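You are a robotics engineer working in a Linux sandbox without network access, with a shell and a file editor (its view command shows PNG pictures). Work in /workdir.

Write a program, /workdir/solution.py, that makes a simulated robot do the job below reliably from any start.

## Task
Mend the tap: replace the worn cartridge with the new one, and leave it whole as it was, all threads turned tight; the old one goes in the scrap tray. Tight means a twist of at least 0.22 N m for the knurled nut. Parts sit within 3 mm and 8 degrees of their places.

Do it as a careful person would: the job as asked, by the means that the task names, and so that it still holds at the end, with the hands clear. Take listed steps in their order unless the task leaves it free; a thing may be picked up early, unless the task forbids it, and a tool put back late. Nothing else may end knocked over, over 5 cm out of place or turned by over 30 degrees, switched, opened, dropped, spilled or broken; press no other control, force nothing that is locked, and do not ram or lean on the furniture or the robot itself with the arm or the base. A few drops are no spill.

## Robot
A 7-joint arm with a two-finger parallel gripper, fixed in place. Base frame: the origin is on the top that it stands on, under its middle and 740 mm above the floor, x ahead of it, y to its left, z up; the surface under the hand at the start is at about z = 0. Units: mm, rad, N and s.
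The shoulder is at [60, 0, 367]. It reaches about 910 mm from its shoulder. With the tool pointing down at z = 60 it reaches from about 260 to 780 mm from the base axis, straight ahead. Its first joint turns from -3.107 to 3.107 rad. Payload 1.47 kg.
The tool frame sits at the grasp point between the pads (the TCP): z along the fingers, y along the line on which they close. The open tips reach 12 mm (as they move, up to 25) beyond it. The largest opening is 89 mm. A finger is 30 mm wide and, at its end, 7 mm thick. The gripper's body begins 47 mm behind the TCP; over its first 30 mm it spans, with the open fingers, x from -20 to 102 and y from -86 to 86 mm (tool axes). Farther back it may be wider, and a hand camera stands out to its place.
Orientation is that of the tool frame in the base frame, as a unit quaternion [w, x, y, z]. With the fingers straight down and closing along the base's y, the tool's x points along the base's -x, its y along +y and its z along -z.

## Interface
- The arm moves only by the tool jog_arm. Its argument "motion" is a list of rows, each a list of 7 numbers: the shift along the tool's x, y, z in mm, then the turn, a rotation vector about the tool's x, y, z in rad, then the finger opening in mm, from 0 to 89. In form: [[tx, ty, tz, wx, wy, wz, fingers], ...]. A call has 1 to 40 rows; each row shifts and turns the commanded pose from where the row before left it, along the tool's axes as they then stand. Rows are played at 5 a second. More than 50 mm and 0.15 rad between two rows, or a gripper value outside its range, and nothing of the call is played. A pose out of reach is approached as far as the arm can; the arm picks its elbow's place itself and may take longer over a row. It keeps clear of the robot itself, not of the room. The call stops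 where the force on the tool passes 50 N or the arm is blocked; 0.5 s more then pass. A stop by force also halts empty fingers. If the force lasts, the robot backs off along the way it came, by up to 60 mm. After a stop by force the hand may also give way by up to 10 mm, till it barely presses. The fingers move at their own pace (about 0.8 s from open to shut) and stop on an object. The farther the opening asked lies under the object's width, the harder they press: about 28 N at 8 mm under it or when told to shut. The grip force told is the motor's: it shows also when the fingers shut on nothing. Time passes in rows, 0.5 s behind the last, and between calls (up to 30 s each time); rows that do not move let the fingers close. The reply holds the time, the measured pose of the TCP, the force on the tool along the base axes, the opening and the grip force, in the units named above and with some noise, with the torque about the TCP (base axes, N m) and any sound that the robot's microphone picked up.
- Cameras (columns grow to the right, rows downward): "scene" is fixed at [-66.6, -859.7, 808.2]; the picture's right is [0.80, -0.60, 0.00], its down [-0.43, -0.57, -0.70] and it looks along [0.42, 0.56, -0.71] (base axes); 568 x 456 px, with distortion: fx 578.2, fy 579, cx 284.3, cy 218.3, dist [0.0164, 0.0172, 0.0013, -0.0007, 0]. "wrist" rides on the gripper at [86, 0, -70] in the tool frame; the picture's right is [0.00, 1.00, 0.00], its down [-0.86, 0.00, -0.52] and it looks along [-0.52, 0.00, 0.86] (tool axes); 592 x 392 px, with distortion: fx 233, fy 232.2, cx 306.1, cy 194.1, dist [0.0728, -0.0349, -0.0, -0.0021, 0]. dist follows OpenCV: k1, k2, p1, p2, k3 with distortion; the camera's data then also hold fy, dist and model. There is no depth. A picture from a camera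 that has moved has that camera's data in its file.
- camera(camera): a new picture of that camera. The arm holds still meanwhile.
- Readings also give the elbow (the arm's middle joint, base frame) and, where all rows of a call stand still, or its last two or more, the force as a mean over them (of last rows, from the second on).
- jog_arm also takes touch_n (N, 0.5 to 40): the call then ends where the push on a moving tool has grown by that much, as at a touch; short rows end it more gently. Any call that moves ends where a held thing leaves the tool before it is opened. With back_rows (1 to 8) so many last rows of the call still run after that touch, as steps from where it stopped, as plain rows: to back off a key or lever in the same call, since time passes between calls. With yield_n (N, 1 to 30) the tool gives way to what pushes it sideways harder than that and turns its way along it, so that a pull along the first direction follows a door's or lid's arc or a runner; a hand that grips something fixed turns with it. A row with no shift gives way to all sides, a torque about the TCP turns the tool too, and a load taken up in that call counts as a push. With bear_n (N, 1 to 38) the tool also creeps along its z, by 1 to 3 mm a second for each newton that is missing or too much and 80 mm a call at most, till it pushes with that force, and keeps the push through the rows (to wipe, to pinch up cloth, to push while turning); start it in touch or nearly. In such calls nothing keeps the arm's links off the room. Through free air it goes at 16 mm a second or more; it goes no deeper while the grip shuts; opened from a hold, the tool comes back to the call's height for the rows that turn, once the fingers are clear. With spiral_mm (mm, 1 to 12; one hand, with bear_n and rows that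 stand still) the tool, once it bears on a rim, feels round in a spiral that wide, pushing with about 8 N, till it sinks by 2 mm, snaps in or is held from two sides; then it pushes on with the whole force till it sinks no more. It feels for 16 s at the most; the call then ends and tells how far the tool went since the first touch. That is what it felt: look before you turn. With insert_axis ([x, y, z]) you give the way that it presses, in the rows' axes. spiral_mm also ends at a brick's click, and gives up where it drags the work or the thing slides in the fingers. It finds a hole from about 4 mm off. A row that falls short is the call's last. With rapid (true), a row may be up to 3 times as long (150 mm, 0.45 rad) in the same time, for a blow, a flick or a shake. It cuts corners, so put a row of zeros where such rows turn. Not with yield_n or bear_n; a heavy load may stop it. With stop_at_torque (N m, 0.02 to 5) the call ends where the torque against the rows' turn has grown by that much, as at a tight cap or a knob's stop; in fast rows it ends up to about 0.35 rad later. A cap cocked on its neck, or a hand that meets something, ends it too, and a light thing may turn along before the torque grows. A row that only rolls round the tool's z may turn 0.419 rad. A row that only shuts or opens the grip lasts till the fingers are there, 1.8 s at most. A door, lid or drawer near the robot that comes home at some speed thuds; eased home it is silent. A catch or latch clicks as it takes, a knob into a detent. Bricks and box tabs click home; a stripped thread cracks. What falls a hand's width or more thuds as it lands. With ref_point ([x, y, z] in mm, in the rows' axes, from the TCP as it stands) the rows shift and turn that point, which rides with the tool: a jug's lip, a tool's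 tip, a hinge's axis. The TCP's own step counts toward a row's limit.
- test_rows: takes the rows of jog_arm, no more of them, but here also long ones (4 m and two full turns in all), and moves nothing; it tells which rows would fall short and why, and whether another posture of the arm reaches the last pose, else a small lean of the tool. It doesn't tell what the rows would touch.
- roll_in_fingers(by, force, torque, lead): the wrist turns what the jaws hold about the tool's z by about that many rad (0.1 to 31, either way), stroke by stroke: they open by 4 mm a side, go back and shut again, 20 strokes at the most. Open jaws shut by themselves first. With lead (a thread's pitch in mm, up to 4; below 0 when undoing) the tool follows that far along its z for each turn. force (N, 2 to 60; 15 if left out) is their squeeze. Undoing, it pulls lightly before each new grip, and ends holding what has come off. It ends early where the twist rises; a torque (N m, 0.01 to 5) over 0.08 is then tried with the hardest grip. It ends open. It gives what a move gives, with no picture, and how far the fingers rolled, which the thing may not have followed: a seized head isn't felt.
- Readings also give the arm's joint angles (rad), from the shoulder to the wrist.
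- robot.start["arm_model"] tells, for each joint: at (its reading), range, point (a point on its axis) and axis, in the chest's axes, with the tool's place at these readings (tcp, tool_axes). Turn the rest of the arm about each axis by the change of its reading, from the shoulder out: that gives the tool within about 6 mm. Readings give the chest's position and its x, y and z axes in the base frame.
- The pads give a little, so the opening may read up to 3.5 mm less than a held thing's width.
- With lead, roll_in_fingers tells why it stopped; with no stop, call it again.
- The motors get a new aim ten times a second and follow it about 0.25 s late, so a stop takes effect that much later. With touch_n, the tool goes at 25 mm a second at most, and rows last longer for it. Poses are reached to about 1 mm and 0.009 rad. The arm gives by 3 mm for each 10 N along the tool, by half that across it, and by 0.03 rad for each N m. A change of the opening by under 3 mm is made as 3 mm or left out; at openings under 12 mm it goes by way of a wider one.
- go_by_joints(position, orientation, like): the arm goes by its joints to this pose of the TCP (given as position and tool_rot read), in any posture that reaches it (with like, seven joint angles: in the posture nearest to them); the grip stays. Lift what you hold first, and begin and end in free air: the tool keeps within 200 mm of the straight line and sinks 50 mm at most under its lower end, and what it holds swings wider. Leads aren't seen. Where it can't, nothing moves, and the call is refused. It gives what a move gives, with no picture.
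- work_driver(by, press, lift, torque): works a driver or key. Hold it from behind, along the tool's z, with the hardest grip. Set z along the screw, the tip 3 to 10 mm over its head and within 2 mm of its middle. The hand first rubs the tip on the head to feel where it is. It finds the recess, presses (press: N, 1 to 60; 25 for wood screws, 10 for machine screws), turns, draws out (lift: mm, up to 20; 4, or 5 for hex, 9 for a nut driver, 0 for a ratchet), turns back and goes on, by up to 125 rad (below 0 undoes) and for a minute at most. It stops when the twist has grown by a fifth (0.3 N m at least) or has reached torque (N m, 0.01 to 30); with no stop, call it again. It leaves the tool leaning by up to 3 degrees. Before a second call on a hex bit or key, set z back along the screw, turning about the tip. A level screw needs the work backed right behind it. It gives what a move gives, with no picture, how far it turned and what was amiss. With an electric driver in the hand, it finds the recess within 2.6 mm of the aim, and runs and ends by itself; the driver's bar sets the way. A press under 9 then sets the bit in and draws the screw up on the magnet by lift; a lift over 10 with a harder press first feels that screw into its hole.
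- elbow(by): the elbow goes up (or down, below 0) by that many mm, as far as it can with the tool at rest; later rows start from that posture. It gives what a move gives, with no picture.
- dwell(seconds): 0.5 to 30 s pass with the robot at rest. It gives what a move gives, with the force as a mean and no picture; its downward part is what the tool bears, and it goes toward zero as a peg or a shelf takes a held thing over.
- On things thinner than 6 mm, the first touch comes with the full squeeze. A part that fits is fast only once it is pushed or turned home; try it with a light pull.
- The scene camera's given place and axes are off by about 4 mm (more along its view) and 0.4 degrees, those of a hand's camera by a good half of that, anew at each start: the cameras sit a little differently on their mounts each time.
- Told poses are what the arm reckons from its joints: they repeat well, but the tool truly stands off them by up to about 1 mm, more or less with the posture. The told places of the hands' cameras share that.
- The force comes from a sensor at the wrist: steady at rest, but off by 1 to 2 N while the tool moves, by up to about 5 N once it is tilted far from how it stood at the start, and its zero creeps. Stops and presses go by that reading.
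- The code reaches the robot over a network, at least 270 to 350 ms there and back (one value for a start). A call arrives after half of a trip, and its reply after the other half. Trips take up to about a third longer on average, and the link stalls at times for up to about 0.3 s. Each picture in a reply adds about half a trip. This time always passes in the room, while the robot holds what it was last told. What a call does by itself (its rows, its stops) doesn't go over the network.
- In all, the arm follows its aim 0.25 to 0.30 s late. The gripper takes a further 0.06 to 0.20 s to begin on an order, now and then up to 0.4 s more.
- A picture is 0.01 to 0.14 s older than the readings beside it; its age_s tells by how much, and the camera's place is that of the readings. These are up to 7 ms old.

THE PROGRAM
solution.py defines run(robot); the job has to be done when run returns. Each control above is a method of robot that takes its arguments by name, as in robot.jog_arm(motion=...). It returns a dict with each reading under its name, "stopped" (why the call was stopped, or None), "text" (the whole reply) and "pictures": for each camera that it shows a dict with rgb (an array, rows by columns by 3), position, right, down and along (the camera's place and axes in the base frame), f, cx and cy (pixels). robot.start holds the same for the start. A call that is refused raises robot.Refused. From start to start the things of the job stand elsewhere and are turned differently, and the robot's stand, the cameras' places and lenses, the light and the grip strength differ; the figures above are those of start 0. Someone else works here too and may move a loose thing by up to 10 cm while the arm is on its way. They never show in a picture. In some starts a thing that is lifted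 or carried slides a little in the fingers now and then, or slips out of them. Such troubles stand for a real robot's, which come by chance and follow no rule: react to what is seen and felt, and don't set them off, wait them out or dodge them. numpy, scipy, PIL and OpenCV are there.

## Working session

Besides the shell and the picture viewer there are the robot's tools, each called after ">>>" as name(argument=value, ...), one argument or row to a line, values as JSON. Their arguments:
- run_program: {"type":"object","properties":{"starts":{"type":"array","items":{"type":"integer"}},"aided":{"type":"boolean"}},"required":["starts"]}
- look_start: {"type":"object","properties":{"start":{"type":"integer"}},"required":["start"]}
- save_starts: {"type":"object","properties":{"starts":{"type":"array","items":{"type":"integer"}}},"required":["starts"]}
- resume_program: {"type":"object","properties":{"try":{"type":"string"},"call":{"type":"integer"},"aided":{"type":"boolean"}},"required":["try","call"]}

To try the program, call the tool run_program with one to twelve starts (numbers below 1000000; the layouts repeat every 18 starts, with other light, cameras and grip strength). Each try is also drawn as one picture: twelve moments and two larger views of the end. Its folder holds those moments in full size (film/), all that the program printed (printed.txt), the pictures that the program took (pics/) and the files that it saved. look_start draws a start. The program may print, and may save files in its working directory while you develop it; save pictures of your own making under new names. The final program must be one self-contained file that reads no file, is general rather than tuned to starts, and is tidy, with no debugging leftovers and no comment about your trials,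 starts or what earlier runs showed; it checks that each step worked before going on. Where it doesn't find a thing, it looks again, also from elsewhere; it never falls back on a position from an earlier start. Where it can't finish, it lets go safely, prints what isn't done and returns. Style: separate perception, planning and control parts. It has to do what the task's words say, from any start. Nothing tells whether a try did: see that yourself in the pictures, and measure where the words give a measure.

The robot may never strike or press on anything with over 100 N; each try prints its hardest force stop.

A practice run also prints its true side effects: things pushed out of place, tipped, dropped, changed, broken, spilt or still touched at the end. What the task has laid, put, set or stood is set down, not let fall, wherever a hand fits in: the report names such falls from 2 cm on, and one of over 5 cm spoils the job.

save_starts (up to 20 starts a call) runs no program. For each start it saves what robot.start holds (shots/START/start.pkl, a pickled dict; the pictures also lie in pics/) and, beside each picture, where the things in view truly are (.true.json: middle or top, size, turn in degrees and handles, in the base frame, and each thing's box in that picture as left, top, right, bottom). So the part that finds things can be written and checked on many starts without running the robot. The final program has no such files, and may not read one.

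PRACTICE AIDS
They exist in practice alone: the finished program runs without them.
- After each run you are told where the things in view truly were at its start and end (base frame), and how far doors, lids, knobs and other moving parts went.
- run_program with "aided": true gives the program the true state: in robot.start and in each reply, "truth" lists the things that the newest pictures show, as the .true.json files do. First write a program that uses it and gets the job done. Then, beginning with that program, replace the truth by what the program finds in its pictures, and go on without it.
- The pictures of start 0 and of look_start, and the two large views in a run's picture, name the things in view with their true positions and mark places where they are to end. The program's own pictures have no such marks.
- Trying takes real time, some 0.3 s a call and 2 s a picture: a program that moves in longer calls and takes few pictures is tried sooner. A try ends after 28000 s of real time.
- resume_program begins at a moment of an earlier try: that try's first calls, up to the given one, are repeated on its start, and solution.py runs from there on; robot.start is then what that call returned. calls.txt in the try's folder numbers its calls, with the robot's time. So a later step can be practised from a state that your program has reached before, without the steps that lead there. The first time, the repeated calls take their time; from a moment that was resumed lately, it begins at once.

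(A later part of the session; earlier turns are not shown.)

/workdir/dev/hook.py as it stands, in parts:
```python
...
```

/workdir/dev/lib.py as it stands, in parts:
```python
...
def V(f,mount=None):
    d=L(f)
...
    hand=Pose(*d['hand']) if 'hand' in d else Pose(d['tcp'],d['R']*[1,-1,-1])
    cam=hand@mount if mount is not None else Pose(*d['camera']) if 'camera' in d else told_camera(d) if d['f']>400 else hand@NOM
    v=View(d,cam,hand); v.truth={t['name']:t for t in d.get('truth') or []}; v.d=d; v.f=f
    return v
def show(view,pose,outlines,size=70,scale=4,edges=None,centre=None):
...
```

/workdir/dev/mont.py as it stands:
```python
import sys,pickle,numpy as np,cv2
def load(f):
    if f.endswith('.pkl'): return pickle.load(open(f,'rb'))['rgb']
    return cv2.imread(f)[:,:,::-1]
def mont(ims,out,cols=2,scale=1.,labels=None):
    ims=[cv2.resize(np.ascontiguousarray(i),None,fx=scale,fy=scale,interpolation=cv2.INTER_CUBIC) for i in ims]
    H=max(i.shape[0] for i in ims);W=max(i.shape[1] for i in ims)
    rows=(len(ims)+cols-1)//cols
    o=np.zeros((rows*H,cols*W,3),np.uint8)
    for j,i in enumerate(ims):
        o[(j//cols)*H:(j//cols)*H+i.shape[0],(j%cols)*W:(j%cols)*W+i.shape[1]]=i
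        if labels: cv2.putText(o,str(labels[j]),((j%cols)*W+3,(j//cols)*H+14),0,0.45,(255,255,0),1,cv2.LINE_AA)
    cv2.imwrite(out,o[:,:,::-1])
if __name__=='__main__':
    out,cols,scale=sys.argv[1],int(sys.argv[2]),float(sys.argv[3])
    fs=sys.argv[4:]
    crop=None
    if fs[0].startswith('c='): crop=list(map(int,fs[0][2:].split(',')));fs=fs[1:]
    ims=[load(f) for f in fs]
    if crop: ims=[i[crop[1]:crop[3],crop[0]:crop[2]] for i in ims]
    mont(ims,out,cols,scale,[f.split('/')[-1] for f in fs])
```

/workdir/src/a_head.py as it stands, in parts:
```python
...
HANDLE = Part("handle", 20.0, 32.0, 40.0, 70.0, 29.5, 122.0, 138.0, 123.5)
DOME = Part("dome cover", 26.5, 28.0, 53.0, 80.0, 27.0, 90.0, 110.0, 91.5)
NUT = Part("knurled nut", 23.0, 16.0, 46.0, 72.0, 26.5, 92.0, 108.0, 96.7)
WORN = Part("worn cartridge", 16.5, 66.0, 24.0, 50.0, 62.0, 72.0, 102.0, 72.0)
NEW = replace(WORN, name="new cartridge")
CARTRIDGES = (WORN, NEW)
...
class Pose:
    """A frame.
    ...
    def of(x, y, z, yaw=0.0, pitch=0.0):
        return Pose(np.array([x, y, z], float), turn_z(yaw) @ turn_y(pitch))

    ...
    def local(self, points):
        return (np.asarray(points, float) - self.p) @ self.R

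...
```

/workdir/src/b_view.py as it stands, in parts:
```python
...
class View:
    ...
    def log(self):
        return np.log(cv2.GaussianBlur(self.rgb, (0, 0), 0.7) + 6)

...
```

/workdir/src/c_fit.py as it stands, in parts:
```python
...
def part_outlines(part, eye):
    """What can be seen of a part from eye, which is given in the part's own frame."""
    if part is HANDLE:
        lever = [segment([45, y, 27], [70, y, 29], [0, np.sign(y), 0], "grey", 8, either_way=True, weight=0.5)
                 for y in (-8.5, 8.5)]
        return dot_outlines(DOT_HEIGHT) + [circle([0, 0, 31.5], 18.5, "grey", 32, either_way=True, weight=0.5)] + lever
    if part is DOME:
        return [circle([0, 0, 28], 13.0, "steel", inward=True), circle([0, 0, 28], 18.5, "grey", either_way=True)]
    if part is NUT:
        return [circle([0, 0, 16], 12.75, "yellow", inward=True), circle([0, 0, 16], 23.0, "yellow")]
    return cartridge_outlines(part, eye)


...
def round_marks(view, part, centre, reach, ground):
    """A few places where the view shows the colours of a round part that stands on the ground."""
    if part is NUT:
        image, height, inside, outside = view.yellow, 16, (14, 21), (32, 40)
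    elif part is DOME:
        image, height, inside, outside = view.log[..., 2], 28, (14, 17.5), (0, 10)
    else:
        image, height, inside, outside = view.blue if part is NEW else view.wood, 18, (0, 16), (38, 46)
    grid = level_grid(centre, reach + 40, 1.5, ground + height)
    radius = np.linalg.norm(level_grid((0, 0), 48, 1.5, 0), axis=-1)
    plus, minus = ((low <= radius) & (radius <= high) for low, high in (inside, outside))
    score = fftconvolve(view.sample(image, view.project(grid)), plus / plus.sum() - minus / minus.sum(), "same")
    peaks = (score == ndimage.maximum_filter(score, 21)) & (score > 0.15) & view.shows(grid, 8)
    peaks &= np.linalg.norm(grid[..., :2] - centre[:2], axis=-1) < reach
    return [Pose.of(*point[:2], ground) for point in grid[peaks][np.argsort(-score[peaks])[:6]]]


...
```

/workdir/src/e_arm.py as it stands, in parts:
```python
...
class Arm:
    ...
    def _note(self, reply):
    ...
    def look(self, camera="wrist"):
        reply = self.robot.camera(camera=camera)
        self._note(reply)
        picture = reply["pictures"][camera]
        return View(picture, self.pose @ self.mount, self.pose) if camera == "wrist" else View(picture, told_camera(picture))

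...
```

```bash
        place, _ = fit_part(self.look(), NUT, self.plan.tap.shifted(UP * (self.arm.pose.p[2] - NUT.hold)), ON_AXIS)
        self.note_grip(NUT, place)
        self.lift_clear()
        self.park()

    def scrap(self):
        if self.plan.on_tap(self.plan.places[WORN]):
            self.take_from_tap(WORN, self.plan.YAWS)
            self.arm.rise(45, step=3.0)
        elif self.plan.in_tray(self.plan.places[WORN].p):
            return
        else:
            self.take_loose(WORN)
        self.plan.tray = self.plan.tray or self.seek(find_tray)
        for _ in range(TRIES):
            hand = self.choose(self.plan.scrappings(self.held))
            self.travel(self.above(hand))
            tray = find_tray(self.look(), self.plan.tray.p, 180, 2.0) or self.seek(find_tray)
            self.plan.tray = tray
            if self.plan.in_tray((hand @ self.held).p, margin=26):
                return self.set_down(hand)
        raise Trouble("the tray does not stay in its place")

    def put_on(self, part):
        """Fetches a part and lowers it onto the tap until it rests there."""
        self.take_loose(part)
        if self.held.tilt > 0.05:
            self.park()
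            self.take_loose(part)
        yaw = self.plan.tap_pose(part, self.plan.YAWS).yaw + self.held.yaw if part in (NUT, DOME) else self.plan.tap.yaw

        def hand_for(height):
            return Pose.of(*self.plan.tap.p[:2], height, yaw) @ self.held.inverse()
        self.travel(hand_for(150))
        self.check_hold()
        if self.held.tilt > 0.05:
            raise Trouble(f"the {part.name} has tilted in the fingers")
        self.arm.settle(hand_for(150), tolerance=1.0)
        self.descend(hand_for(part.entry + 7))
        self.check_hold()
        self.arm.settle(hand_for(part.entry + 7))
        for remedy in (None, 0.1, -0.2, 0.1, "round", 0.3, -0.6, "round"):
            if remedy == "round":
                self.arm.feel_round()
            elif remedy and part in (HANDLE, NEW):
                self.arm.wiggle(remedy)
            elif remedy:
                continue
            way = (self.arm.pose @ self.held).p[2] - part.rest + 4
            self.arm.feel(self.arm.pose.shifted(-UP * way), touch=9, step=1.0, yield_n=1.5)
            place = self.check_hold()
            if place.p[2] < part.rest + 1.8:
                self.plan.places[part] = self.plan.home(part)
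                self.arm.release(part.opening)
                return
        raise Trouble(f"the {part.name} does not go onto the tap")

    def height_on_tap(self, part):
        """How far above its home the picture shows a part on the tap."""
        place, support = fit_part(self.look(), part, self.plan.home(part), ON_AXIS, reaches=(8, 5, 2.5, 1.5))
        return place.p[2] - part.home if support >= SURE else np.inf

    def fit_cartridge(self):
        self.put_on(NEW)
        self.arm.rise(50)

    def fit_nut(self):
        self.put_on(NUT)
        self.arm.settle(Pose.of(*self.plan.tap.at(UP * (NUT.rest + NUT.hold)), self.arm.pose.yaw))
        for _ in range(8):
            stop = self.arm.screw(2 * np.pi, force=20, torque=NUT_TORQUE)
            if stop:
                break
        self.arm.fingers(NUT.opening)
        if "rose to the torque" not in stop or self.height_on_tap(NUT) > 1.2:
            raise Trouble("the nut is not tight")
        self.arm.rise(50)

    def press_on(self, part):
        self.put_on(part)
        self.arm.rise(part.height + 38 - part.hold)
        self.arm.fingers(14 if part is HANDLE else 28)
        over = Pose.of(*self.plan.tap.at(UP * (part.rest + part.height + 32)), self.arm.pose.yaw)
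        self.arm.heard("snap")
        for force in (24, 30, 36):
            self.arm.move(over)
            self.arm.settle(over, tolerance=0.7)
            self.arm.feel(over.shifted(-UP * 14), touch=3, step=1.5)
            self.arm.press(force)
            self.arm.rise(20)
            if self.arm.heard("snap"):
                break
        self.arm.fingers(part.opening)
        if self.height_on_tap(part) > 0.9:
            raise Trouble(f"the {part.name} did not snap home")

    def run(self):
        self.survey()
        self.pull_off(HANDLE)
        self.pull_off(DOME)
        self.unscrew()
        self.scrap()
        self.fit_cartridge()
        self.fit_nut()
        self.press_on(DOME)
        self.press_on(HANDLE)
        self.arm.rise(80)


def run(robot):
    Job(robot).run()
E
python3 - <<'E'
s=open('/workdir/src/a_head.py').read()
s=s.replace("DOT_OFFSET, DOT","THREAD_PITCH = 1.5\nNUT_TORQUE = 0.33                       # N m; tight is 0.22 or more\nDOT_OFFSET, DOT")
open('/workdir/src/a_head.py','w').write(s)
E
cat > dev/hook.py <<'E'


import builtins as _b, pickle as _pk, sys as _sys, time as _time, traceback as _tb
np.set_printoptions(precision=1, suppress=True, linewidth=200)
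_log = open('log.txt', 'w')
def _p(*a): _b.print(*a, file=_log, flush=True)
def print(*a): _p('PRINT', *a); _b.print(*a)
_S = dict(n=0, truth={}, t=0, depth=0, calls=0, job=None)
_NAMES = {'handle': 'tap handle'}
def _true(part):
    t = _S['truth'].get(_NAMES.get(part.name, part.name))
    if not t: return None
    c = np.array(t['centre'], float); y = np.radians(t['yaw'] - 90); f = np.array([np.cos(y), np.sin(y), 0])
    c -= f * (27.5 if part is HANDLE else 1.5 if part in CARTRIDGES else 0); c[2] -= part.height / 2
    return Pose.of(*c, y), t['tilt']
def _err(part, pose):
    t = _true(part)
    if t is None or pose is None: return ''
    return 'err %s %.0fdeg tilt %s' % (pose.p - t[0].p, np.degrees(wrap(pose.yaw - t[0].yaw)), t[1])
_note0 = Arm._note
def _note(self, reply):
    _S['t'] = reply['t']; _S['last'] = reply
    if reply['stopped']: _p('  ' * _S['depth'] + '| stop:', reply['stopped'][:70], np.array(reply['position']), np.array(reply['contact_force']))
    if reply.get('heard') : _p('  ' * _S['depth'] + '| heard:', reply['heard'])
    return _note0(self, reply)
Arm._note = _note
_look0 = Arm.look
def _look(self, camera='wrist'):
    f = _sys._getframe(1)
    while f.f_code.co_name in ('look', '<listcomp>', '_w'): f = f.f_back
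    v = _look0(self, camera); rep = _S['last']; _S['n'] += 1
    _S['truth'] = {t['name']: t for t in rep.get('truth') or []}
    d = dict(rep['pictures'][camera]); d['rgb'] = cv2.imencode('.png', np.asarray(d['rgb']))[1]
    j = _S['job']
    d.update(hand=(self.pose.p, self.pose.R), camera=(v.camera.p, v.camera.R), truth=rep.get('truth'), gap=self.gap, holding=self.holding and self.holding.name,
             tap=j.plan.tap and (j.plan.tap.p, j.plan.tap.R), places={k.name: (q.p, q.R) for k, q in j.plan.places.items()}, held=j.held and (j.held.p, j.held.R))
    _pk.dump(d, open('%03d_%s.pkl' % (_S['n'], f.f_code.co_name), 'wb'))
    return v
Arm.look = _look
_fit0 = fit_part
def fit_part(view, part, pose, spread, **k):
    r = _fit0(view, part, pose, spread, **k)
    if _sys._getframe(1).f_code.co_name != '<listcomp>' and _sys._getframe(1).f_code.co_name != 'find_part':
        _p('  ' * _S['depth'] + '| #%d fit' % _S['n'], part.name, 'sup %.2f' % r[1], 'moved', r[0].p - pose.p, 'tilt %.1f' % np.degrees(r[0].tilt), _err(part, r[0]))
    return r
_find0 = find_part
def find_part(view, part, *a):
    r = _find0(view, part, *a); _p('  ' * _S['depth'] + '| #%d find' % _S['n'], part.name, a[1:], 'sup %.2f' % r[1], r[0] and r[0].p, _err(part, r[0])); return r
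_lug0 = find_lug
def find_lug(*a):
    r = _lug0(*a); _p('  ' * _S['depth'] + '| #%d lug %.2f' % (_S['n'], r[1]), _err(NEW, r[0])); return r
def _show(x):
    if isinstance(x, Pose): return '%s y%.0f p%.0f r%.1f' % (x.p, np.degrees(x.yaw), np.degrees(x.pitch), wrist_roll(x))
    return x.name if isinstance(x, Part) else repr(x)[:30] if isinstance(x, (bool, float, str, int)) else ''
def _wrap(cls, name):
    fn = getattr(cls, name)
    def _w(self, *a, **k):
        if cls is Job: _S['job'] = self
        _p('  ' * _S['depth'] + '%s t=%.0f' % (name, _S['t']), *map(_show, a)); _S['depth'] += 1
        try:
            r = fn(self, *a, **k)
            if _show(r): _p('  ' * _S['depth'] + '->', _show(r))
            if name == 'note_grip': _p('  ' * _S['depth'] + 'held', _show(self.held), 'gap', self.arm.gap)
            if name == 'travel' and abs(self.arm.roll - wrist_roll(self.arm.pose)) > 0.5: _p('  ' * _S['depth'] + 'ROLL', self.arm.roll, _S['last']['elbow'])
            return r
        except Exception as e:
            _p('  ' * _S['depth'] + 'RAISED', type(e).__name__, e); raise
        finally: _S['depth'] -= 1
    setattr(cls, name, _w)
for _n, _f in list(vars(Job).items()):
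    if callable(_f) and _n not in ('__init__', 'look', 'route', 'above', 'descend'): _wrap(Job, _n)
for _n in ('wiggle', 'feel_round', 'press'): _wrap(Arm, _n)
_run0 = run
def run(robot):
    try: _run0(robot)
    except Exception: _p(_tb.format_exc()); _b.print('EXC', _tb.format_exc()[-250:])
    _b.print('t', _S['t'], 'looks', _S['n'], 'cpu %.0f' % _time.process_time())
E
python3 - <<'E'
s=open('/workdir/dev/lib.py').read()
s=s.replace("d=L(f); hand=","d=L(f)\n    if d['rgb'].ndim<3: d['rgb']=cv2.imdecode(d['rgb'],1)\n    hand=")
open('/workdir/dev/lib.py','w').write(s)
E
cat > mk.sh <<'E'
#!/bin/sh
cd /workdir; cat src/a_head.py src/b_view.py src/c_fit.py src/d_plan.py src/e_arm.py src/f_job.py "$@" > solution.py; python3 -c "import ast;ast.parse(open('solution.py').read())"; python3 -m pyflakes solution.py 2>/dev/null | head
E
chmod +x mk.sh; ./mk.sh dev/hook.py
```

```text
(no output)
```

>>> run_program(
  starts=[14,4],
  aided=true,
)

```text
start 14: the program ran to its end; ended at 1 s after 1 calls; force stops 0; side effects: none; picture: runs/021_start14/film.png
truly, at the start (base frame, mm): new cartridge middle [278.0, -158.0, 33.0], turned 60.0 degrees; dome cover middle [442.0, -18.0, 104.0], turned -135.0 degrees; tap handle middle [423.0, 2.0, 138.0], turned -135.0 degrees; scrap top [680.0, 165.0, 4.0], turned -119.0 degrees
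truly, at the end (base frame, mm): new cartridge middle [278.0, -158.0, 33.0], turned 60.0 degrees; dome cover middle [442.0, -18.0, 104.0], turned -135.0 degrees; tap handle middle [423.0, 2.0, 138.0], turned -135.0 degrees; scrap top [680.0, 165.0, 4.0], turned -119.0 degrees
EXC camera); rep = _S['last']; _S['n'] += 1
  File "solution.py", line 828, in look
    self._note(reply)
    ~~~~~~~~~~^^^^^^^
  File "solution.py", line 1312, in _note
    _S['t'] = reply['t']; _S['last'] = reply
              ~~~~~^^^^^
KeyError: 't'

t 0.0 looks 0 cpu 0

start 4: the program ran to its end; ended at 1 s after 1 calls; force stops 0; side effects: none; picture: runs/021_start4/film.png
truly, at the start (base frame, mm): new cartridge middle [272.0, 160.0, 33.0], turned -128.0 degrees; dome cover middle [407.0, 18.0, 104.0], turned -135.0 degrees; tap handle middle [387.0, 37.0, 138.0], turned -135.0 degrees; scrap top [496.0, 285.0, 4.0], turned -172.0 degrees; tool box lid middle [282.0, -494.0, 167.0], turned to -0.0 degrees (shut 0.0, open 105.0)
truly, at the end (base frame, mm): new cartridge middle [272.0, 160.0, 33.0], turned -128.0 degrees; dome cover middle [407.0, 18.0, 104.0], turned -135.0 degrees; tap handle middle [387.0, 37.0, 138.0], turned -135.0 degrees; scrap top [496.0, 285.0, 4.0], turned -172.0 degrees; tool box lid middle [282.0, -494.0, 167.0], turned to -0.0 degrees (shut 0.0, open 105.0)
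truly, parts that move: tool box lid turns from 0 (shut) to 105 (open) degrees: -0 at the start, -0 to -0 on the way, -0 at the end
EXC camera); rep = _S['last']; _S['n'] += 1
  File "solution.py", line 828, in look
    self._note(reply)
    ~~~~~~~~~~^^^^^^^
  File "solution.py", line 1312, in _note
    _S['t'] = reply['t']; _S['last'] = reply
              ~~~~~^^^^^
KeyError: 't'

t 0.0 looks 0 cpu 0
```

```bash
cd /workdir; python3 - <<'E'
s=open('src/e_arm.py').read()
s=s.replace('''        reply = self.robot.camera(camera=camera)
        self._note(reply)
        picture = reply["pictures"][camera]
''','''        picture = self.robot.camera(camera=camera)["pictures"][camera]
''')
open('src/e_arm.py','w').write(s)
s=open('dev/hook.py').read()
s=s.replace("v = _look0(self, camera); rep = _S['last']; _S['n'] += 1","rep = self.robot.camera(camera=camera); rb = self.robot; self.robot = type('R', (), dict(camera=lambda s, camera: rep))(); v = _look0(self, camera); self.robot = rb; _S['n'] += 1")
open('dev/hook.py','w').write(s)
E
./mk.sh dev/hook.py; wc -l src/*
```

```text
  109 src/a_head.py
  142 src/b_view.py
  227 src/c_fit.py
  301 src/d_plan.py
  131 src/e_arm.py
  378 src/f_job.py
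 1288 total
```

>>> run_program(
  starts=[14,4],
  aided=true,
)

```text
start 14: the program ran to its end; ended at 281 s after 76 calls; force stops 0; side effects: fx nut is still touched; picture: runs/022_start14/film.png
truly, at the start (base frame, mm): new cartridge middle [278.0, -158.0, 33.0], turned 60.0 degrees; dome cover middle [442.0, -18.0, 104.0], turned -135.0 degrees; tap handle middle [423.0, 2.0, 138.0], turned -135.0 degrees; scrap top [680.0, 165.0, 4.0], turned -119.0 degrees
truly, at the end (base frame, mm): new cartridge middle [278.0, -158.0, 33.0], turned 60.0 degrees; knurled nut middle [522.0, -178.0, 8.0], turned -45.0 degrees; dome cover middle [423.0, 162.0, 14.0], turned -180.0 degrees; tap handle middle [318.0, 69.0, 16.0], turned -60.0 degrees; worn cartridge middle [441.0, -17.0, 105.0], turned -135.0 degrees; scrap top [680.0, 165.0, 4.0], turned -119.0 degrees; tap leaflet middle [794.0, -3.0, 133.0], turned -131.0 degrees; scrap tray middle [680.0, 165.0, 13.0], turned -119.0 degrees; tool box middle [318.0, -530.0, 62.0], turned -135.0 degrees; tool box lid middle [318.0, -530.0, 167.0], turned to -0.0 degrees (shut 0.0, open 105.0)
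truly, parts that move: tool box lid turns from 0 (shut) to 105 (open) degrees: -0 at the start, -0 to -0 on the way, -0 at the end
EXC ^^^
  File "solution.py", line 1349, in _w
    r = fn(self, *a, **k)
  File "solution.py", line 1123, in set_down
    raise Trouble(f"the {part.name} did not come down to the table")
<run_path>.Trouble: the knurled nut did not come down to the table

t 279.9 looks 18 cpu 6

start 4: the program ran to its end; ended at 635 s after 225 calls; force stops 0; side effects: none; picture: runs/022_start4/film.png
truly, at the start (base frame, mm): new cartridge middle [272.0, 160.0, 33.0], turned -128.0 degrees; dome cover middle [407.0, 18.0, 104.0], turned -135.0 degrees; tap handle middle [387.0, 37.0, 138.0], turned -135.0 degrees; scrap top [496.0, 285.0, 4.0], turned -172.0 degrees; tool box lid middle [282.0, -494.0, 167.0], turned to -0.0 degrees (shut 0.0, open 105.0)
truly, at the end (base frame, mm): new cartridge middle [405.0, 18.0, 105.0], turned -140.0 degrees; knurled nut middle [326.0, 277.0, 8.0], turned -75.0 degrees; dome cover middle [366.0, 157.0, 14.0], turned 180.0 degrees; tap handle middle [440.0, -123.0, 16.0], turned -90.0 degrees; worn cartridge middle [493.0, 285.0, 37.0], turned -104.0 degrees; scrap top [496.0, 285.0, 4.0], turned -172.0 degrees; scrap tray middle [496.0, 285.0, 13.0], turned -172.0 degrees
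truly, parts that move: tool box lid turns from 0 (shut) to 105 (open) degrees: -0 at the start, -0 to -0 on the way, -0 at the end
EXC self.search(part)
    ~~~~~~~~~~~^^^^^^
  File "solution.py", line 1349, in _w
    r = fn(self, *a, **k)
  File "solution.py", line 1026, in search
    raise Trouble(f"the {part.name} was not found")
<run_path>.Trouble: the knurled nut was not found

t 634.7 looks 75 cpu 23
```

```bash
cd /workdir; cut -c1-170 runs/022_start4/log.txt | head -170; grep -A12 "^unscrew" runs/022_start14/log.txt | cut -c1-170
```

```text
run t=0
  survey t=0
    travel t=0 [388.1  34.4 345. ] y134 p-0 r-2.2
    travel t=12 [453.8 153.5 345. ] y60 p-0 r-0.7
    travel t=17 [339.9  -8.4 345. ] y-4 p-0 r0.0
    travel t=20 [402.  20. 250.] y54 p-0 r-0.9
    travel t=25 [402.  20. 195.] y134 p-0 r-2.3
    spot t=31 new cartridge   420
      | #6 find new cartridge (420, 0.0) sup 0.00 None 
      | #6 find new cartridge (420, 4.0) sup 0.00 None 
      | #6 find new cartridge (420, 24.0) sup 0.00 None 
      | #6 find new cartridge (420, 0.0) sup 0.81 [270.9 158.1   0. ] err [-2.3 -1.   0. ] -142deg tilt 0
      | #6 find new cartridge (420, 0.0) sup 0.51 [272.1 160.8  -0. ] err [-1.   1.7 -0. ] -142deg tilt 0
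      | #6 find new cartridge (420, 0.0) sup 0.65 [272.3 159.4  -0. ] err [-0.9  0.3 -0. ] -142deg tilt 0
      | #6 find new cartridge (420, 0.0) sup 0.00 None 
      | #6 find new cartridge (420, 4.0) sup 0.00 None 
      | #6 find new cartridge (420, 24.0) sup 0.00 None 
      -> True
  pull_off t=31 handle
    take_from_tap t=31 handle 
      travel t=35 [407.5  17.5 211.5] y-45 p-0 r0.8
      note_grip t=51 handle [407.5  17.5 122. ] y135 p-0 r-2.3
        | #7 fit handle sup 0.33 moved [-0.8  0.1  0. ] tilt 0.0 err [0.5 0.2 0. ] -1deg tilt 0
        | #7 fit handle sup 0.54 moved [-0.7 -0.1 -1.5] tilt 3.6 err [ 0.6  0.  -1.5] -1deg tilt 0
        held [ -0.5   0.1 -29.6] y-180 p0 r-0.0 gap 39.7
    | heard: pop
    lift_clear t=58
    park t=60
      choose t=60 
        -> [ 468.4 -122.5   29.6] y-0 p0 r-0.3
      travel t=60 [ 468.4 -122.5  180. ] y-0 p0 r-0.3
      is_bare t=64  
        -> True
      set_down t=64 [ 468.4 -122.5   29.6] y-0 p0 r-0.3
        | stop: stopped in row 11: the force on the tool changed by as much as was ask [ 469.1 -122.8   29.3] [ 0.3  0.3 -0.1]
        check_hold t=74
          | #9 fit handle sup 0.55 moved [-1.6 -0.  -1.2] tilt 3.2 err [-1.1 -0.3 -2.9] 0deg tilt 0
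          -> [ 466.9 -122.7   -1.5] y-179 p-0 r2.8
  pull_off t=78 dome cover
    take_from_tap t=78 dome cover 
      travel t=80 [407.7  17.7 180. ] y45 p-0 r-0.7
      note_grip t=92 dome cover [407.5  17.5  90. ] y135 p-0 r-2.3
        | heard: pop
        | #10 fit dome cover sup 0.28 moved [-2.  -2.4  0. ] tilt 0.0 err [-1.8 -2.6  0. ] -0deg tilt 0
        | #10 fit dome cover sup 0.56 moved [1.2 0.5 3.8] tilt 0.8 err [1.4 0.2 3.8] -0deg tilt 0
        held [ -0.4   0.2 -26.7] y90 p-0 r1.6 gap 52.4
    | #10 fit dome cover sup 0.24 moved [-2.  -2.4  0. ] tilt 0.0 err [-1.8 -2.6  0. ] -0deg tilt 0
    lift_clear t=100
    park t=102
      choose t=102 
        -> [367.7 157.5  26.7] y-0 p0 r0.5
      travel t=102 [367.7 157.5 180. ] y-0 p0 r0.5
      is_bare t=107  
        -> True
      set_down t=107 [367.7 157.5  26.7] y-0 p0 r0.5
        | stop: stopped in row 14: the force on the tool changed by as much as was ask [367.2 157.8  23.2] [ 0.   0.  -0.2]
        check_hold t=118
          | #12 fit dome cover sup 0.73 moved [-0.  -0.1  3.2] tilt 1.0 err [1.9 0.4 3.5] -0deg tilt 0
          -> [366.7 157.9  -0.3] y90 p-0 r-1.1
  unscrew t=122
    travel t=123 [407.2  17.7 180. ] y-0 p-0 r0.1
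    | stop: it has come off its thread and is still held [407.9  18.4 128.7] [-0.3 -0.3 -1.3]
    | #13 fit knurled nut sup 0.09 moved [0.  0.  2.6] tilt 0.0 err [ 0.3 -0.2  2.8] -159deg tilt 2
    note_grip t=258 knurled nut [407.3  17.8 104.8] y135 p0 r-2.3
      | #14 fit knurled nut sup 0.46 moved [ 0.9 -0.1 -0. ] tilt 0.0 err [1.5 0.4 2.8] -159deg tilt 2
      | #14 fit knurled nut sup 0.40 moved [-0.5  0.3  1.1] tilt 1.8 err [0.  0.9 3.8] -159deg tilt 2
      held [  0.1  -0.4 -23.8] y-25 p0 r-2.7 gap 45.9
    lift_clear t=261
    park t=265
      choose t=265 
        -> [326.7 277.7  23.8] y60 p-0 r-0.2
      travel t=265 [326.7 277.7 180. ] y60 p-0 r-0.2
      is_bare t=270  
        -> True
      set_down t=270 [326.7 277.7  23.8] y60 p-0 r-0.2
        | stop: stopped in row 10: the force on the tool changed by as much as was ask [326.6 277.7  26.6] [-0.2 -0.1 -0.2]
        check_hold t=281
          | #16 fit knurled nut sup 0.34 moved [ 0.3 -0.8 -0.3] tilt 1.2 err [1.8 0.3 3.6] -160deg tilt 1
          -> [327.2 277.7   2.8] y35 p-0 r0.2
  scrap t=284
    take_from_tap t=284 worn cartridge 
      travel t=286 [407.2  17.7 194. ] y-0 p-0 r0.1
      note_grip t=294 worn cartridge [407.5  17.5  72. ] y135 p-0 r-2.3
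        | #17 fit worn cartridge sup 0.22 moved [ 0.3 -0.5 -0. ] tilt 0.0 err [ 0.7 -0.4  0. ] -0deg tilt 0
        | #17 fit worn cartridge sup 0.29 moved [ 1.8 -0.5  1. ] tilt 0.6 err [ 2.3 -0.4  1. ] -0deg tilt 0
        held [  0.1  -0.1 -62.4] y135 p-0 r0.8 gap 23.9
    choose t=302 
      -> [494.7 285.   66.4] y30 p-0 r0.1
    travel t=302 [494.7 285.  180. ] y30 p-0 r0.1
    set_down t=308 [494.7 285.   66.4] y30 p-0 r0.1
      | stop: stopped in row 12: the force on the tool changed by as much as was ask [495.3 284.5  66.3] [ 0.1  0.1 -0.4]
      check_hold t=317
        | #19 fit worn cartridge sup 0.12 moved [-3.2 -1.5 -1.9] tilt 1.6 err [-0.5 -1.3 -0.9] 0deg tilt 0
        -> [495.4 284.3   3.9] y165 p-0 r-2.3
  fit_cartridge t=320
    put_on t=320 new cartridge
      take_loose t=320 new cartridge
        see_lug t=320
          travel t=320 [251.9 144.1 190. ] y37 p-0 r0.0
          spot t=324 new cartridge   130
            | #20 find new cartridge (130, 0.0) sup 0.51 [273.2 158.9   0. ] err [ 0.  -0.2  0. ] -142deg tilt 0
            -> True
          | #20 lug 0.43 err [ 0.  -0.2  0. ] -0deg tilt 0
        choose t=324 
          -> [273.2 158.9  62. ] y22 p-0 r0.3
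        travel t=327 [273.2 158.9 180. ] y22 p-0 r0.3
        close_in t=329 new cartridge [273.2 158.9  62. ] y22 p-0 r0.3
          | #21 fit new cartridge sup 0.65 moved [-0.6 -0.3  0. ] tilt 0.0 err [-0.6 -0.5  0. ] 0deg tilt 0
          | #22 fit new cartridge sup 0.69 moved [0.1 0.4 0. ] tilt 0.0 err [-0.5 -0.1  0. ] 0deg tilt 0
          | #23 fit new cartridge sup 0.60 moved [-0.3 -0.6  0. ] tilt 0.0 err [-0.9 -0.7  0. ] -0deg tilt 0
          -> True
        note_grip t=340 new cartridge [272.3 158.4   0. ] y142 p-0 r-1.8
          | #24 fit new cartridge sup 0.47 moved [-0.2 -0.6 -0. ] tilt 0.0 err [-1.1 -1.3 -1. ] -0deg tilt 0
          | #24 fit new cartridge sup 0.59 moved [-1.1 -0.9 -1.8] tilt 0.2 err [-2.  -1.5 -2.8] -0deg tilt 0
          held [  0.3  -0.2 -62.7] y120 p0 r1.0 gap 23.6
      travel t=345 [406.9  17.7 212.7] y15 p-0 r-0.2
      check_hold t=349
        | #25 fit new cartridge sup 0.59 moved [-0.4  0.1 -1.5] tilt 1.4 err [-2.8 -1.  -3.8] 0deg tilt 0
        -> [407.4  17.7 147. ] y135 p1 r-2.3
      check_hold t=354
        | #26 fit new cartridge sup 0.47 moved [-0.2  0.  -0.1] tilt 0.1 err [-3.6 -0.9 -3.7] 0deg tilt 1
        -> [406.8  16.7 109.2] y135 p-0 r-2.3
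      | stop: stopped in row 14: the force on the tool changed by as much as was ask [407.5  17.5 163.6] [-0.9  0.1  0.4]
      check_hold t=360
        | #27 fit new cartridge sup 0.46 moved [ 0.1 -0.2 -0.3] tilt 1.0 err [-2.3 -1.7 -3.7] -1deg tilt 1
        -> [406.8  17.1  99.4] y134 p1 r-2.3
      wiggle t=360 0.1
      | stop: stopped in row 26: the force on the tool changed by as much as was ask [406.9  17.6 139.8] [0.  0.3 0. ]
      check_hold t=369
        | #28 fit new cartridge sup 0.37 moved [ 2.3  0.8 -0.1] tilt 4.0 err [-0.1 -0.8 -4.3] -1deg tilt 3
        -> [405.9  17.4  75.6] y140 p0 r-2.4
      wiggle t=369 -0.2
      check_hold t=374
        | #29 fit new cartridge sup 0.44 moved [-1.  -0.5  0.2] tilt 0.9 err [-4.2 -1.2 -3.4] -1deg tilt 1
        -> [405.1  16.8  70.2] y129 p0 r-2.2
  fit_nut t=378
    put_on t=378 knurled nut
      take_loose t=378 knurled nut
        choose t=378 
          -> [327.2 277.7  26.5] y50 p-0 r-0.1
        travel t=381 [327.2 277.7 180. ] y50 p-0 r-0.1
        close_in t=385 knurled nut [327.2 277.7  26.5] y50 p-0 r-0.1
          | #30 fit knurled nut sup 0.41 moved [ 0.6 -0.6  0. ] tilt 0.0 err [1.7 0.1 0. ] -160deg tilt 0
          spot t=387 knurled nut   150
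            | #31 find knurled nut (150, 0.0) sup 0.31 [325.2 276.5  -0. ] err [-0.8 -0.5 -0. ] 165deg tilt 0
            | #31 find knurled nut (150, 4.0) sup 0.33 [326.3 277.9   4. ] err [0.3 0.9 4. ] 165deg tilt 0
            | #31 find knurled nut (150, 24.0) sup 0.21 [333.3 284.9  24. ] err [ 7.3  7.9 24. ] 165deg tilt 0
            -> False
          search t=387 knurled nut
            travel t=387 [327.2 277.7 200. ] y46 p-0 r0.0
            spot t=390 knurled nut   200
              | #32 find knurled nut (200, 0.0) sup 0.32 [327.5 276.2   0. ] err [ 1.5 -0.8  0. ] 165deg tilt 0
              | #32 find knurled nut (200, 4.0) sup 0.36 [326.3 277.9   4. ] err [0.3 0.9 4. ] 165deg tilt 0
              | #32 find knurled nut (200, 24.0) sup 0.27 [330.7 282.6  24. ] err [ 4.7  5.6 24. ] 165deg tilt 0
              -> False
            travel t=390 [327.2 277.7 200. ] y-80 p-0 r2.2
            spot t=396 knurled nut   200
              | #33 find knurled nut (200, 0.0) sup 0.25 [329.2 277.8  -0. ] err [ 3.2  0.8 -0. ] 165deg tilt 0
              | #33 find knurled nut (200, 4.0) sup 0.23 [328.9 275.8   4. ] err [ 2.9 -1.2  4. ] 165deg tilt 0
              | #33 find knurled nut (200, 24.0) sup 0.46 [326.7 269.7  24. ] err [ 0.7 -7.3 24. ] 165deg tilt 0
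              -> False
            travel t=396 [327.2 277.7 200. ] y172 p-0 r-2.2
            spot t=405 knurled nut   200
              | #34 find knurled nut (200, 0.0) sup 0.50 [327.7 277.5  -0. ] err [ 1.7  0.5 -0. ] 165deg tilt 0
              -> True
          -> False
        choose t=405 
          -> [327.7 277.5  26.5] y45 p-0 r0.0
        travel t=408 [327.7 277.5 180. ] y45 p-0 r0.0
        close_in t=413 knurled nut [327.7 277.5  26.5] y45 p-0 r0.0
```

```bash
cd /workdir; cat >> dev/lib.py <<'E'
PARTS={'tap handle':HANDLE,'dome cover':DOME,'knurled nut':NUT,'worn cartridge':WORN,'new cartridge':NEW}
def true(v,part):
    t=v.truth.get([k for k in PARTS if PARTS[k] is part][0])
    if not t: return None
    c=np.array(t['centre'],float); y=np.radians(t['yaw']-90); f=np.array([np.cos(y),np.sin(y),0])
    c-=f*(27.5 if part is HANDLE else 1.5 if part in CARTRIDGES else 0); c[2]-=part.height/2
    return Pose.of(*c,y)
def pic(run,n): return V(glob.glob('runs/%s/%03d_*.pkl'%(run,n))[0])
E
cat > dev/t10.py <<'E'
exec(open('dev/lib.py').read())
ims=[]
for n,part in ((7,HANDLE),(9,HANDLE),(10,DOME),(12,DOME),(14,NUT),(16,NUT),(23,NEW),(17,WORN)):
    v=pic('022_start4',n); p=true(v,part); ol=part_outlines(part,p.local(v.camera.p))
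    ims.append(show(v,p,ol,55,4))
mont(ims,'/tmp/m.png',4,1)
E
python3 dev/t10.py
```

```text
(no output)
```

View /tmp/m.png

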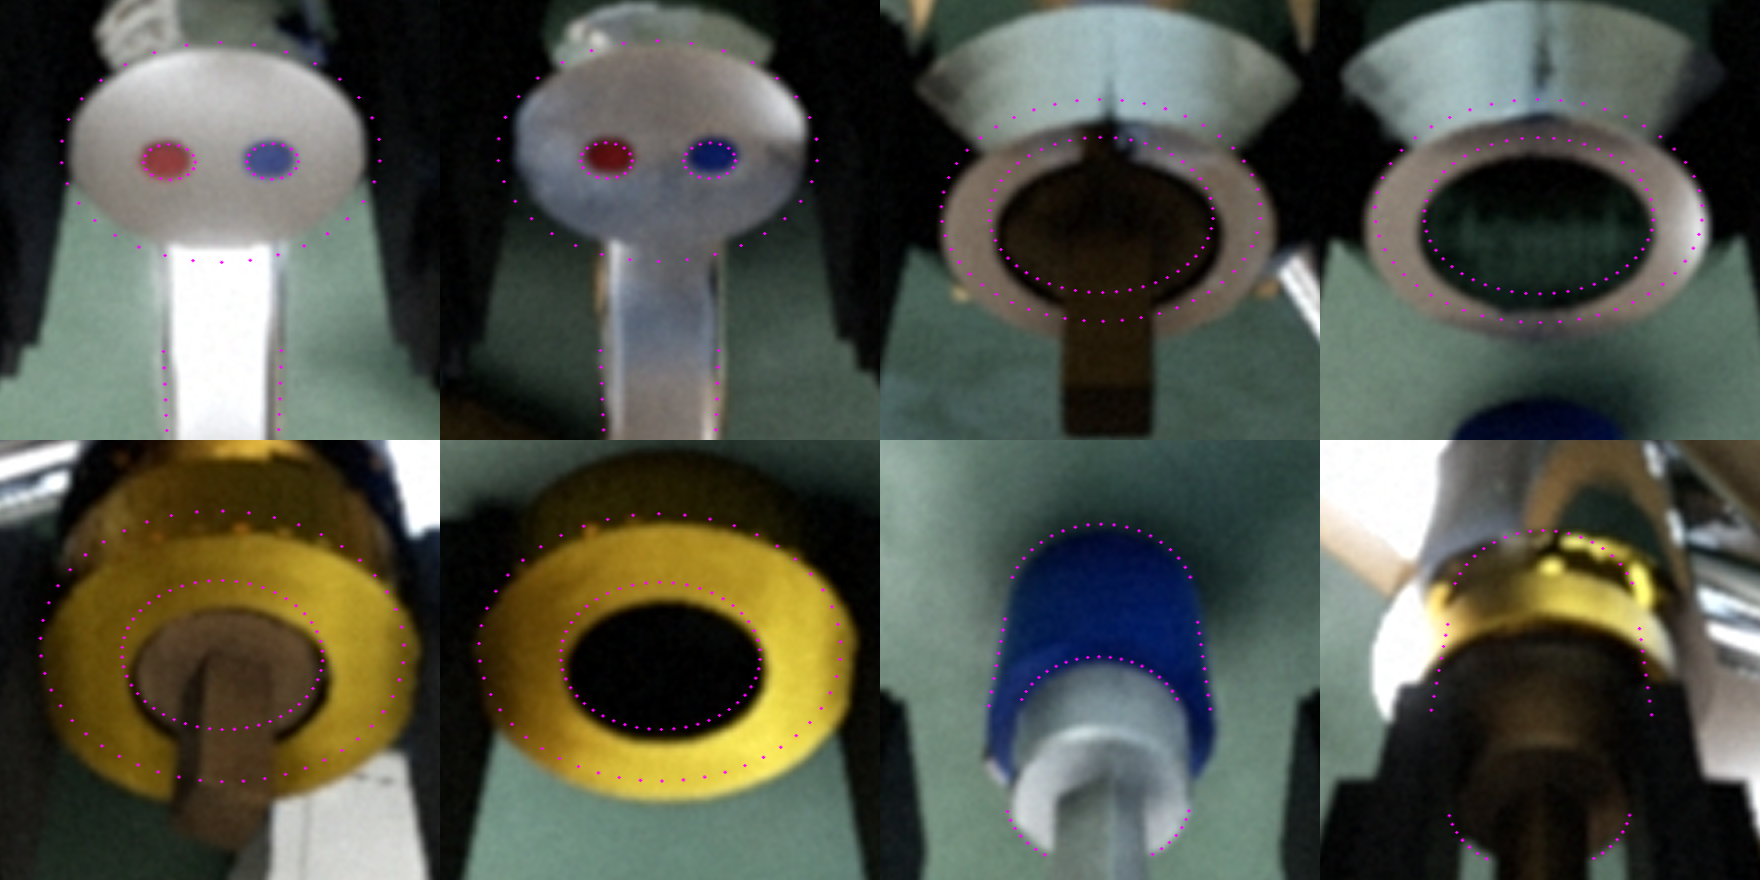

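```bash
cd /workdir; python3 - <<'E'
s=open('src/c_fit.py').read()
s=s.replace('[0, 0, 28], 13.0','[0, 0, 31], 12.8').replace('[0, 0, 28], 18.5','[0, 0, 31], 18.7').replace('[0, 0, 16], 12.75','[0, 0, 19], 12.3').replace('[0, 0, 16], 23.0','[0, 0, 19], 23.0').replace('[0, 0, 31.5], 18.5','[0, 0, 31.2], 17.2')
s=s.replace('view.yellow, 16,','view.yellow, 19,').replace('view.log[..., 2], 28,','view.log[..., 2], 31,')
open('src/c_fit.py','w').write(s)
E
./mk.sh dev/hook.py
```

```text
(no output)
```

>>> run_program(
  starts=[14,4,2,5,8,10],
  aided=true,
)

```text
start 14: the program ran to its end; ended at 261 s after 65 calls; force stops 0; side effects: none; picture: runs/023_start14/film.png
truly, at the start (base frame, mm): new cartridge middle [278.0, -158.0, 33.0], turned 60.0 degrees; dome cover middle [442.0, -18.0, 104.0], turned -135.0 degrees; tap handle middle [423.0, 2.0, 138.0], turned -135.0 degrees; scrap top [680.0, 165.0, 4.0], turned -119.0 degrees
truly, at the end (base frame, mm): new cartridge middle [278.0, -158.0, 33.0], turned 60.0 degrees; knurled nut middle [517.0, -158.0, 8.0], turned -39.0 degrees; dome cover middle [422.0, 161.0, 14.0], turned 180.0 degrees; tap handle middle [319.0, 68.0, 16.0], turned -60.0 degrees; worn cartridge middle [441.0, -17.0, 105.0], turned -135.0 degrees; scrap top [680.0, 165.0, 4.0], turned -119.0 degrees; tap leaflet middle [794.0, -3.0, 133.0], turned -131.0 degrees; tool box lid middle [318.0, -530.0, 167.0], turned to -0.0 degrees (shut 0.0, open 105.0); scrap tray middle [680.0, 165.0, 13.0], turned -119.0 degrees; tool box middle [318.0, -530.0, 62.0], turned -135.0 degrees
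truly, parts that move: tool box lid turns from 0 (shut) to 105 (open) degrees: -0 at the start, -0 to -0 on the way, -0 at the end
EXC ^^^^^^^
  File "solution.py", line 1313, in _note
    return _note0(self, reply)
  File "solution.py", line 818, in _note
    raise Dropped(f"the {part.name} slipped out of the fingers")
<run_path>.Dropped: the knurled nut slipped out of the fingers

t 260.9 looks 14 cpu 6

start 4: the program ran to its end; ended at 525 s after 187 calls; force stops 0; side effects: none; picture: runs/023_start4/film.png
truly, at the start (base frame, mm): new cartridge middle [272.0, 160.0, 33.0], turned -128.0 degrees; dome cover middle [407.0, 18.0, 104.0], turned -135.0 degrees; tap handle middle [387.0, 37.0, 138.0], turned -135.0 degrees; scrap top [496.0, 285.0, 4.0], turned -172.0 degrees; tool box lid middle [282.0, -494.0, 167.0], turned to -0.0 degrees (shut 0.0, open 105.0)
truly, at the end (base frame, mm): new cartridge middle [405.0, 18.0, 105.0], turned -139.0 degrees; knurled nut middle [327.0, 276.0, 8.0], turned -75.0 degrees; dome cover middle [368.0, 157.0, 14.0], turned -180.0 degrees; tap handle middle [440.0, -122.0, 16.0], turned -90.0 degrees; worn cartridge middle [493.0, 284.0, 37.0], turned -113.0 degrees; scrap top [496.0, 285.0, 4.0], turned -172.0 degrees; scrap tray middle [496.0, 285.0, 13.0], turned -172.0 degrees; tap leaflet middle [736.0, 105.0, 133.0], turned -123.0 degrees
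truly, parts that move: tool box lid turns from 0 (shut) to 105 (open) degrees: -0 at the start, -0 to -0 on the way, -0 at the end
EXC ~~~^^^^^^
  File "solution.py", line 1349, in _w
    r = fn(self, *a, **k)
  File "solution.py", line 1081, in take_loose
    raise Trouble(f"the {part.name} does not stay in its place")
<run_path>.Trouble: the knurled nut does not stay in its place

t 523.9 looks 55 cpu 21

start 2: the program ran to its end; ended at 540 s after 156 calls; force stops 0; side effects: none; picture: runs/023_start2/film.png
truly, at the start (base frame, mm): new cartridge middle [366.0, 421.0, 33.0], turned -74.0 degrees; dome cover middle [442.0, 265.0, 104.0], turned -135.0 degrees; tap handle middle [423.0, 285.0, 138.0], turned -135.0 degrees; scrap top [560.0, 487.0, 4.0], turned -163.0 degrees; tap leaflet middle [649.0, 236.0, 133.0], turned -131.0 degrees; tool box lid middle [318.0, -247.0, 167.0], turned to -0.0 degrees (shut 0.0, open 105.0)
truly, at the end (base frame, mm): new cartridge middle [441.0, 267.0, 105.0], turned -135.0 degrees; knurled nut middle [442.0, 265.0, 100.0], turned 19.0 degrees; dome cover middle [182.0, 306.0, 14.0], turned -120.0 degrees; tap handle middle [315.0, 349.0, 16.0], turned 150.0 degrees; worn cartridge middle [561.0, 495.0, 37.0], turned 105.0 degrees; scrap top [560.0, 487.0, 4.0], turned -163.0 degrees; tap leaflet middle [649.0, 236.0, 133.0], turned -131.0 degrees; scrap tray middle [560.0, 487.0, 13.0], turned -163.0 degrees
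truly, parts that move: tool box lid turns from 0 (shut) to 105 (open) degrees: -0 at the start, -0 to -0 on the way, -0 at the end
EXC , line 1281, in run
    self.fit_nut()
    ~~~~~~~~~~~~^^
  File "solution.py", line 1349, in _w
    r = fn(self, *a, **k)
  File "solution.py", line 1253, in fit_nut
    raise Trouble("the nut is not tight")
<run_path>.Trouble: the nut is not tight

t 539.2 looks 35 cpu 11

start 5: the program ran to its end; ended at 445 s after 165 calls; force stops 0; side effects: none; picture: runs/023_start5/film.png
truly, at the start (base frame, mm): new cartridge middle [117.0, -524.0, 33.0], turned 123.0 degrees; dome cover middle [325.0, -500.0, 104.0], turned -90.0 degrees; tap handle middle [298.0, -500.0, 138.0], turned -90.0 degrees; scrap top [286.0, -171.0, 4.0], turned -87.0 degrees
truly, at the end (base frame, mm): new cartridge middle [323.0, -500.0, 105.0], turned -93.0 degrees; knurled nut middle [205.0, -520.0, 8.0], turned -180.0 degrees; dome cover middle [185.0, -620.0, 14.0], turned -90.0 degrees; tap handle middle [185.0, -392.0, 16.0], turned -180.0 degrees; worn cartridge middle [290.0, -187.0, 37.0], turned -60.0 degrees; scrap top [286.0, -171.0, 4.0], turned -87.0 degrees; tap leaflet middle [550.0, -388.0, 133.0], turned -74.0 degrees; scrap tray middle [286.0, -171.0, 13.0], turned -87.0 degrees
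EXC ~~~^^^^^^
  File "solution.py", line 1349, in _w
    r = fn(self, *a, **k)
  File "solution.py", line 1081, in take_loose
    raise Trouble(f"the {part.name} does not stay in its place")
<run_path>.Trouble: the knurled nut does not stay in its place

t 444.3 looks 46 cpu 16

start 8: the program ran to its end; ended at 308 s after 89 calls; force stops 0; side effects: fx worn is still touched; picture: runs/023_start8/film.png
truly, at the start (base frame, mm): new cartridge middle [706.0, 92.0, 33.0], turned -73.0 degrees; dome cover middle [550.0, 275.0, 104.0], turned 0.0 degrees; tap handle middle [550.0, 248.0, 138.0], turned 0.0 degrees; scrap top [297.0, 328.0, 4.0], turned 9.0 degrees; scrap tray middle [297.0, 328.0, 13.0], turned 9.0 degrees
truly, at the end (base frame, mm): knurled nut middle [530.0, 15.0, 8.0], turned -58.0 degrees; worn cartridge middle [302.0, 308.0, 37.0], turned -123.0 degrees; scrap tray middle [297.0, 328.0, 13.0], turned 9.0 degrees; tap leaflet middle [404.0, 532.0, 133.0], turned 2.0 degrees
EXC  line 1116, in set_down
    self.descend(hand.shifted(UP * 14))
    ~~~~~~~~~~~~^^^^^^^^^^^^^^^^^^^^^^^
  File "solution.py", line 961, in descend
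    raise Trouble("something is in the hand's way")
<run_path>.Trouble: something is in the hand's way

t 308.0 looks 18 cpu 9

start 10: the program ran to its end; ended at 329 s after 100 calls; force stops 0; side effects: fx worn is still touched; picture: runs/023_start10/film.png
truly, at the start (base frame, mm): new cartridge middle [433.0, 123.0, 33.0], turned 1.0 degrees; dome cover middle [442.0, -18.0, 104.0], turned -135.0 degrees; tap handle middle [423.0, 2.0, 138.0], turned -135.0 degrees; scrap top [618.0, 232.0, 4.0], turned -154.0 degrees; scrap tray middle [618.0, 232.0, 13.0], turned -154.0 degrees
truly, at the end (base frame, mm): new cartridge middle [433.0, 123.0, 33.0], turned 1.0 degrees; knurled nut middle [381.0, 221.0, 8.0], turned -75.0 degrees; tap handle middle [298.0, 109.0, 16.0], turned -61.0 degrees; worn cartridge middle [615.0, 239.0, 37.0], turned -56.0 degrees; scrap top [618.0, 232.0, 4.0], turned -154.0 degrees; scrap tray middle [618.0, 232.0, 13.0], turned -154.0 degrees; tap leaflet middle [761.0, 31.0, 133.0], turned -137.0 degrees
truly, parts that move: tool box lid turns from 0 (shut) to 105 (open) degrees: -0 at the start, -0 to -0 on the way, -0 at the end
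EXC 
  File "solution.py", line 1349, in _w
    r = fn(self, *a, **k)
  File "solution.py", line 1123, in set_down
    raise Trouble(f"the {part.name} did not come down to the table")
<run_path>.Trouble: the worn cartridge did not come down to the table

t 328.8 looks 21 cpu 8
```

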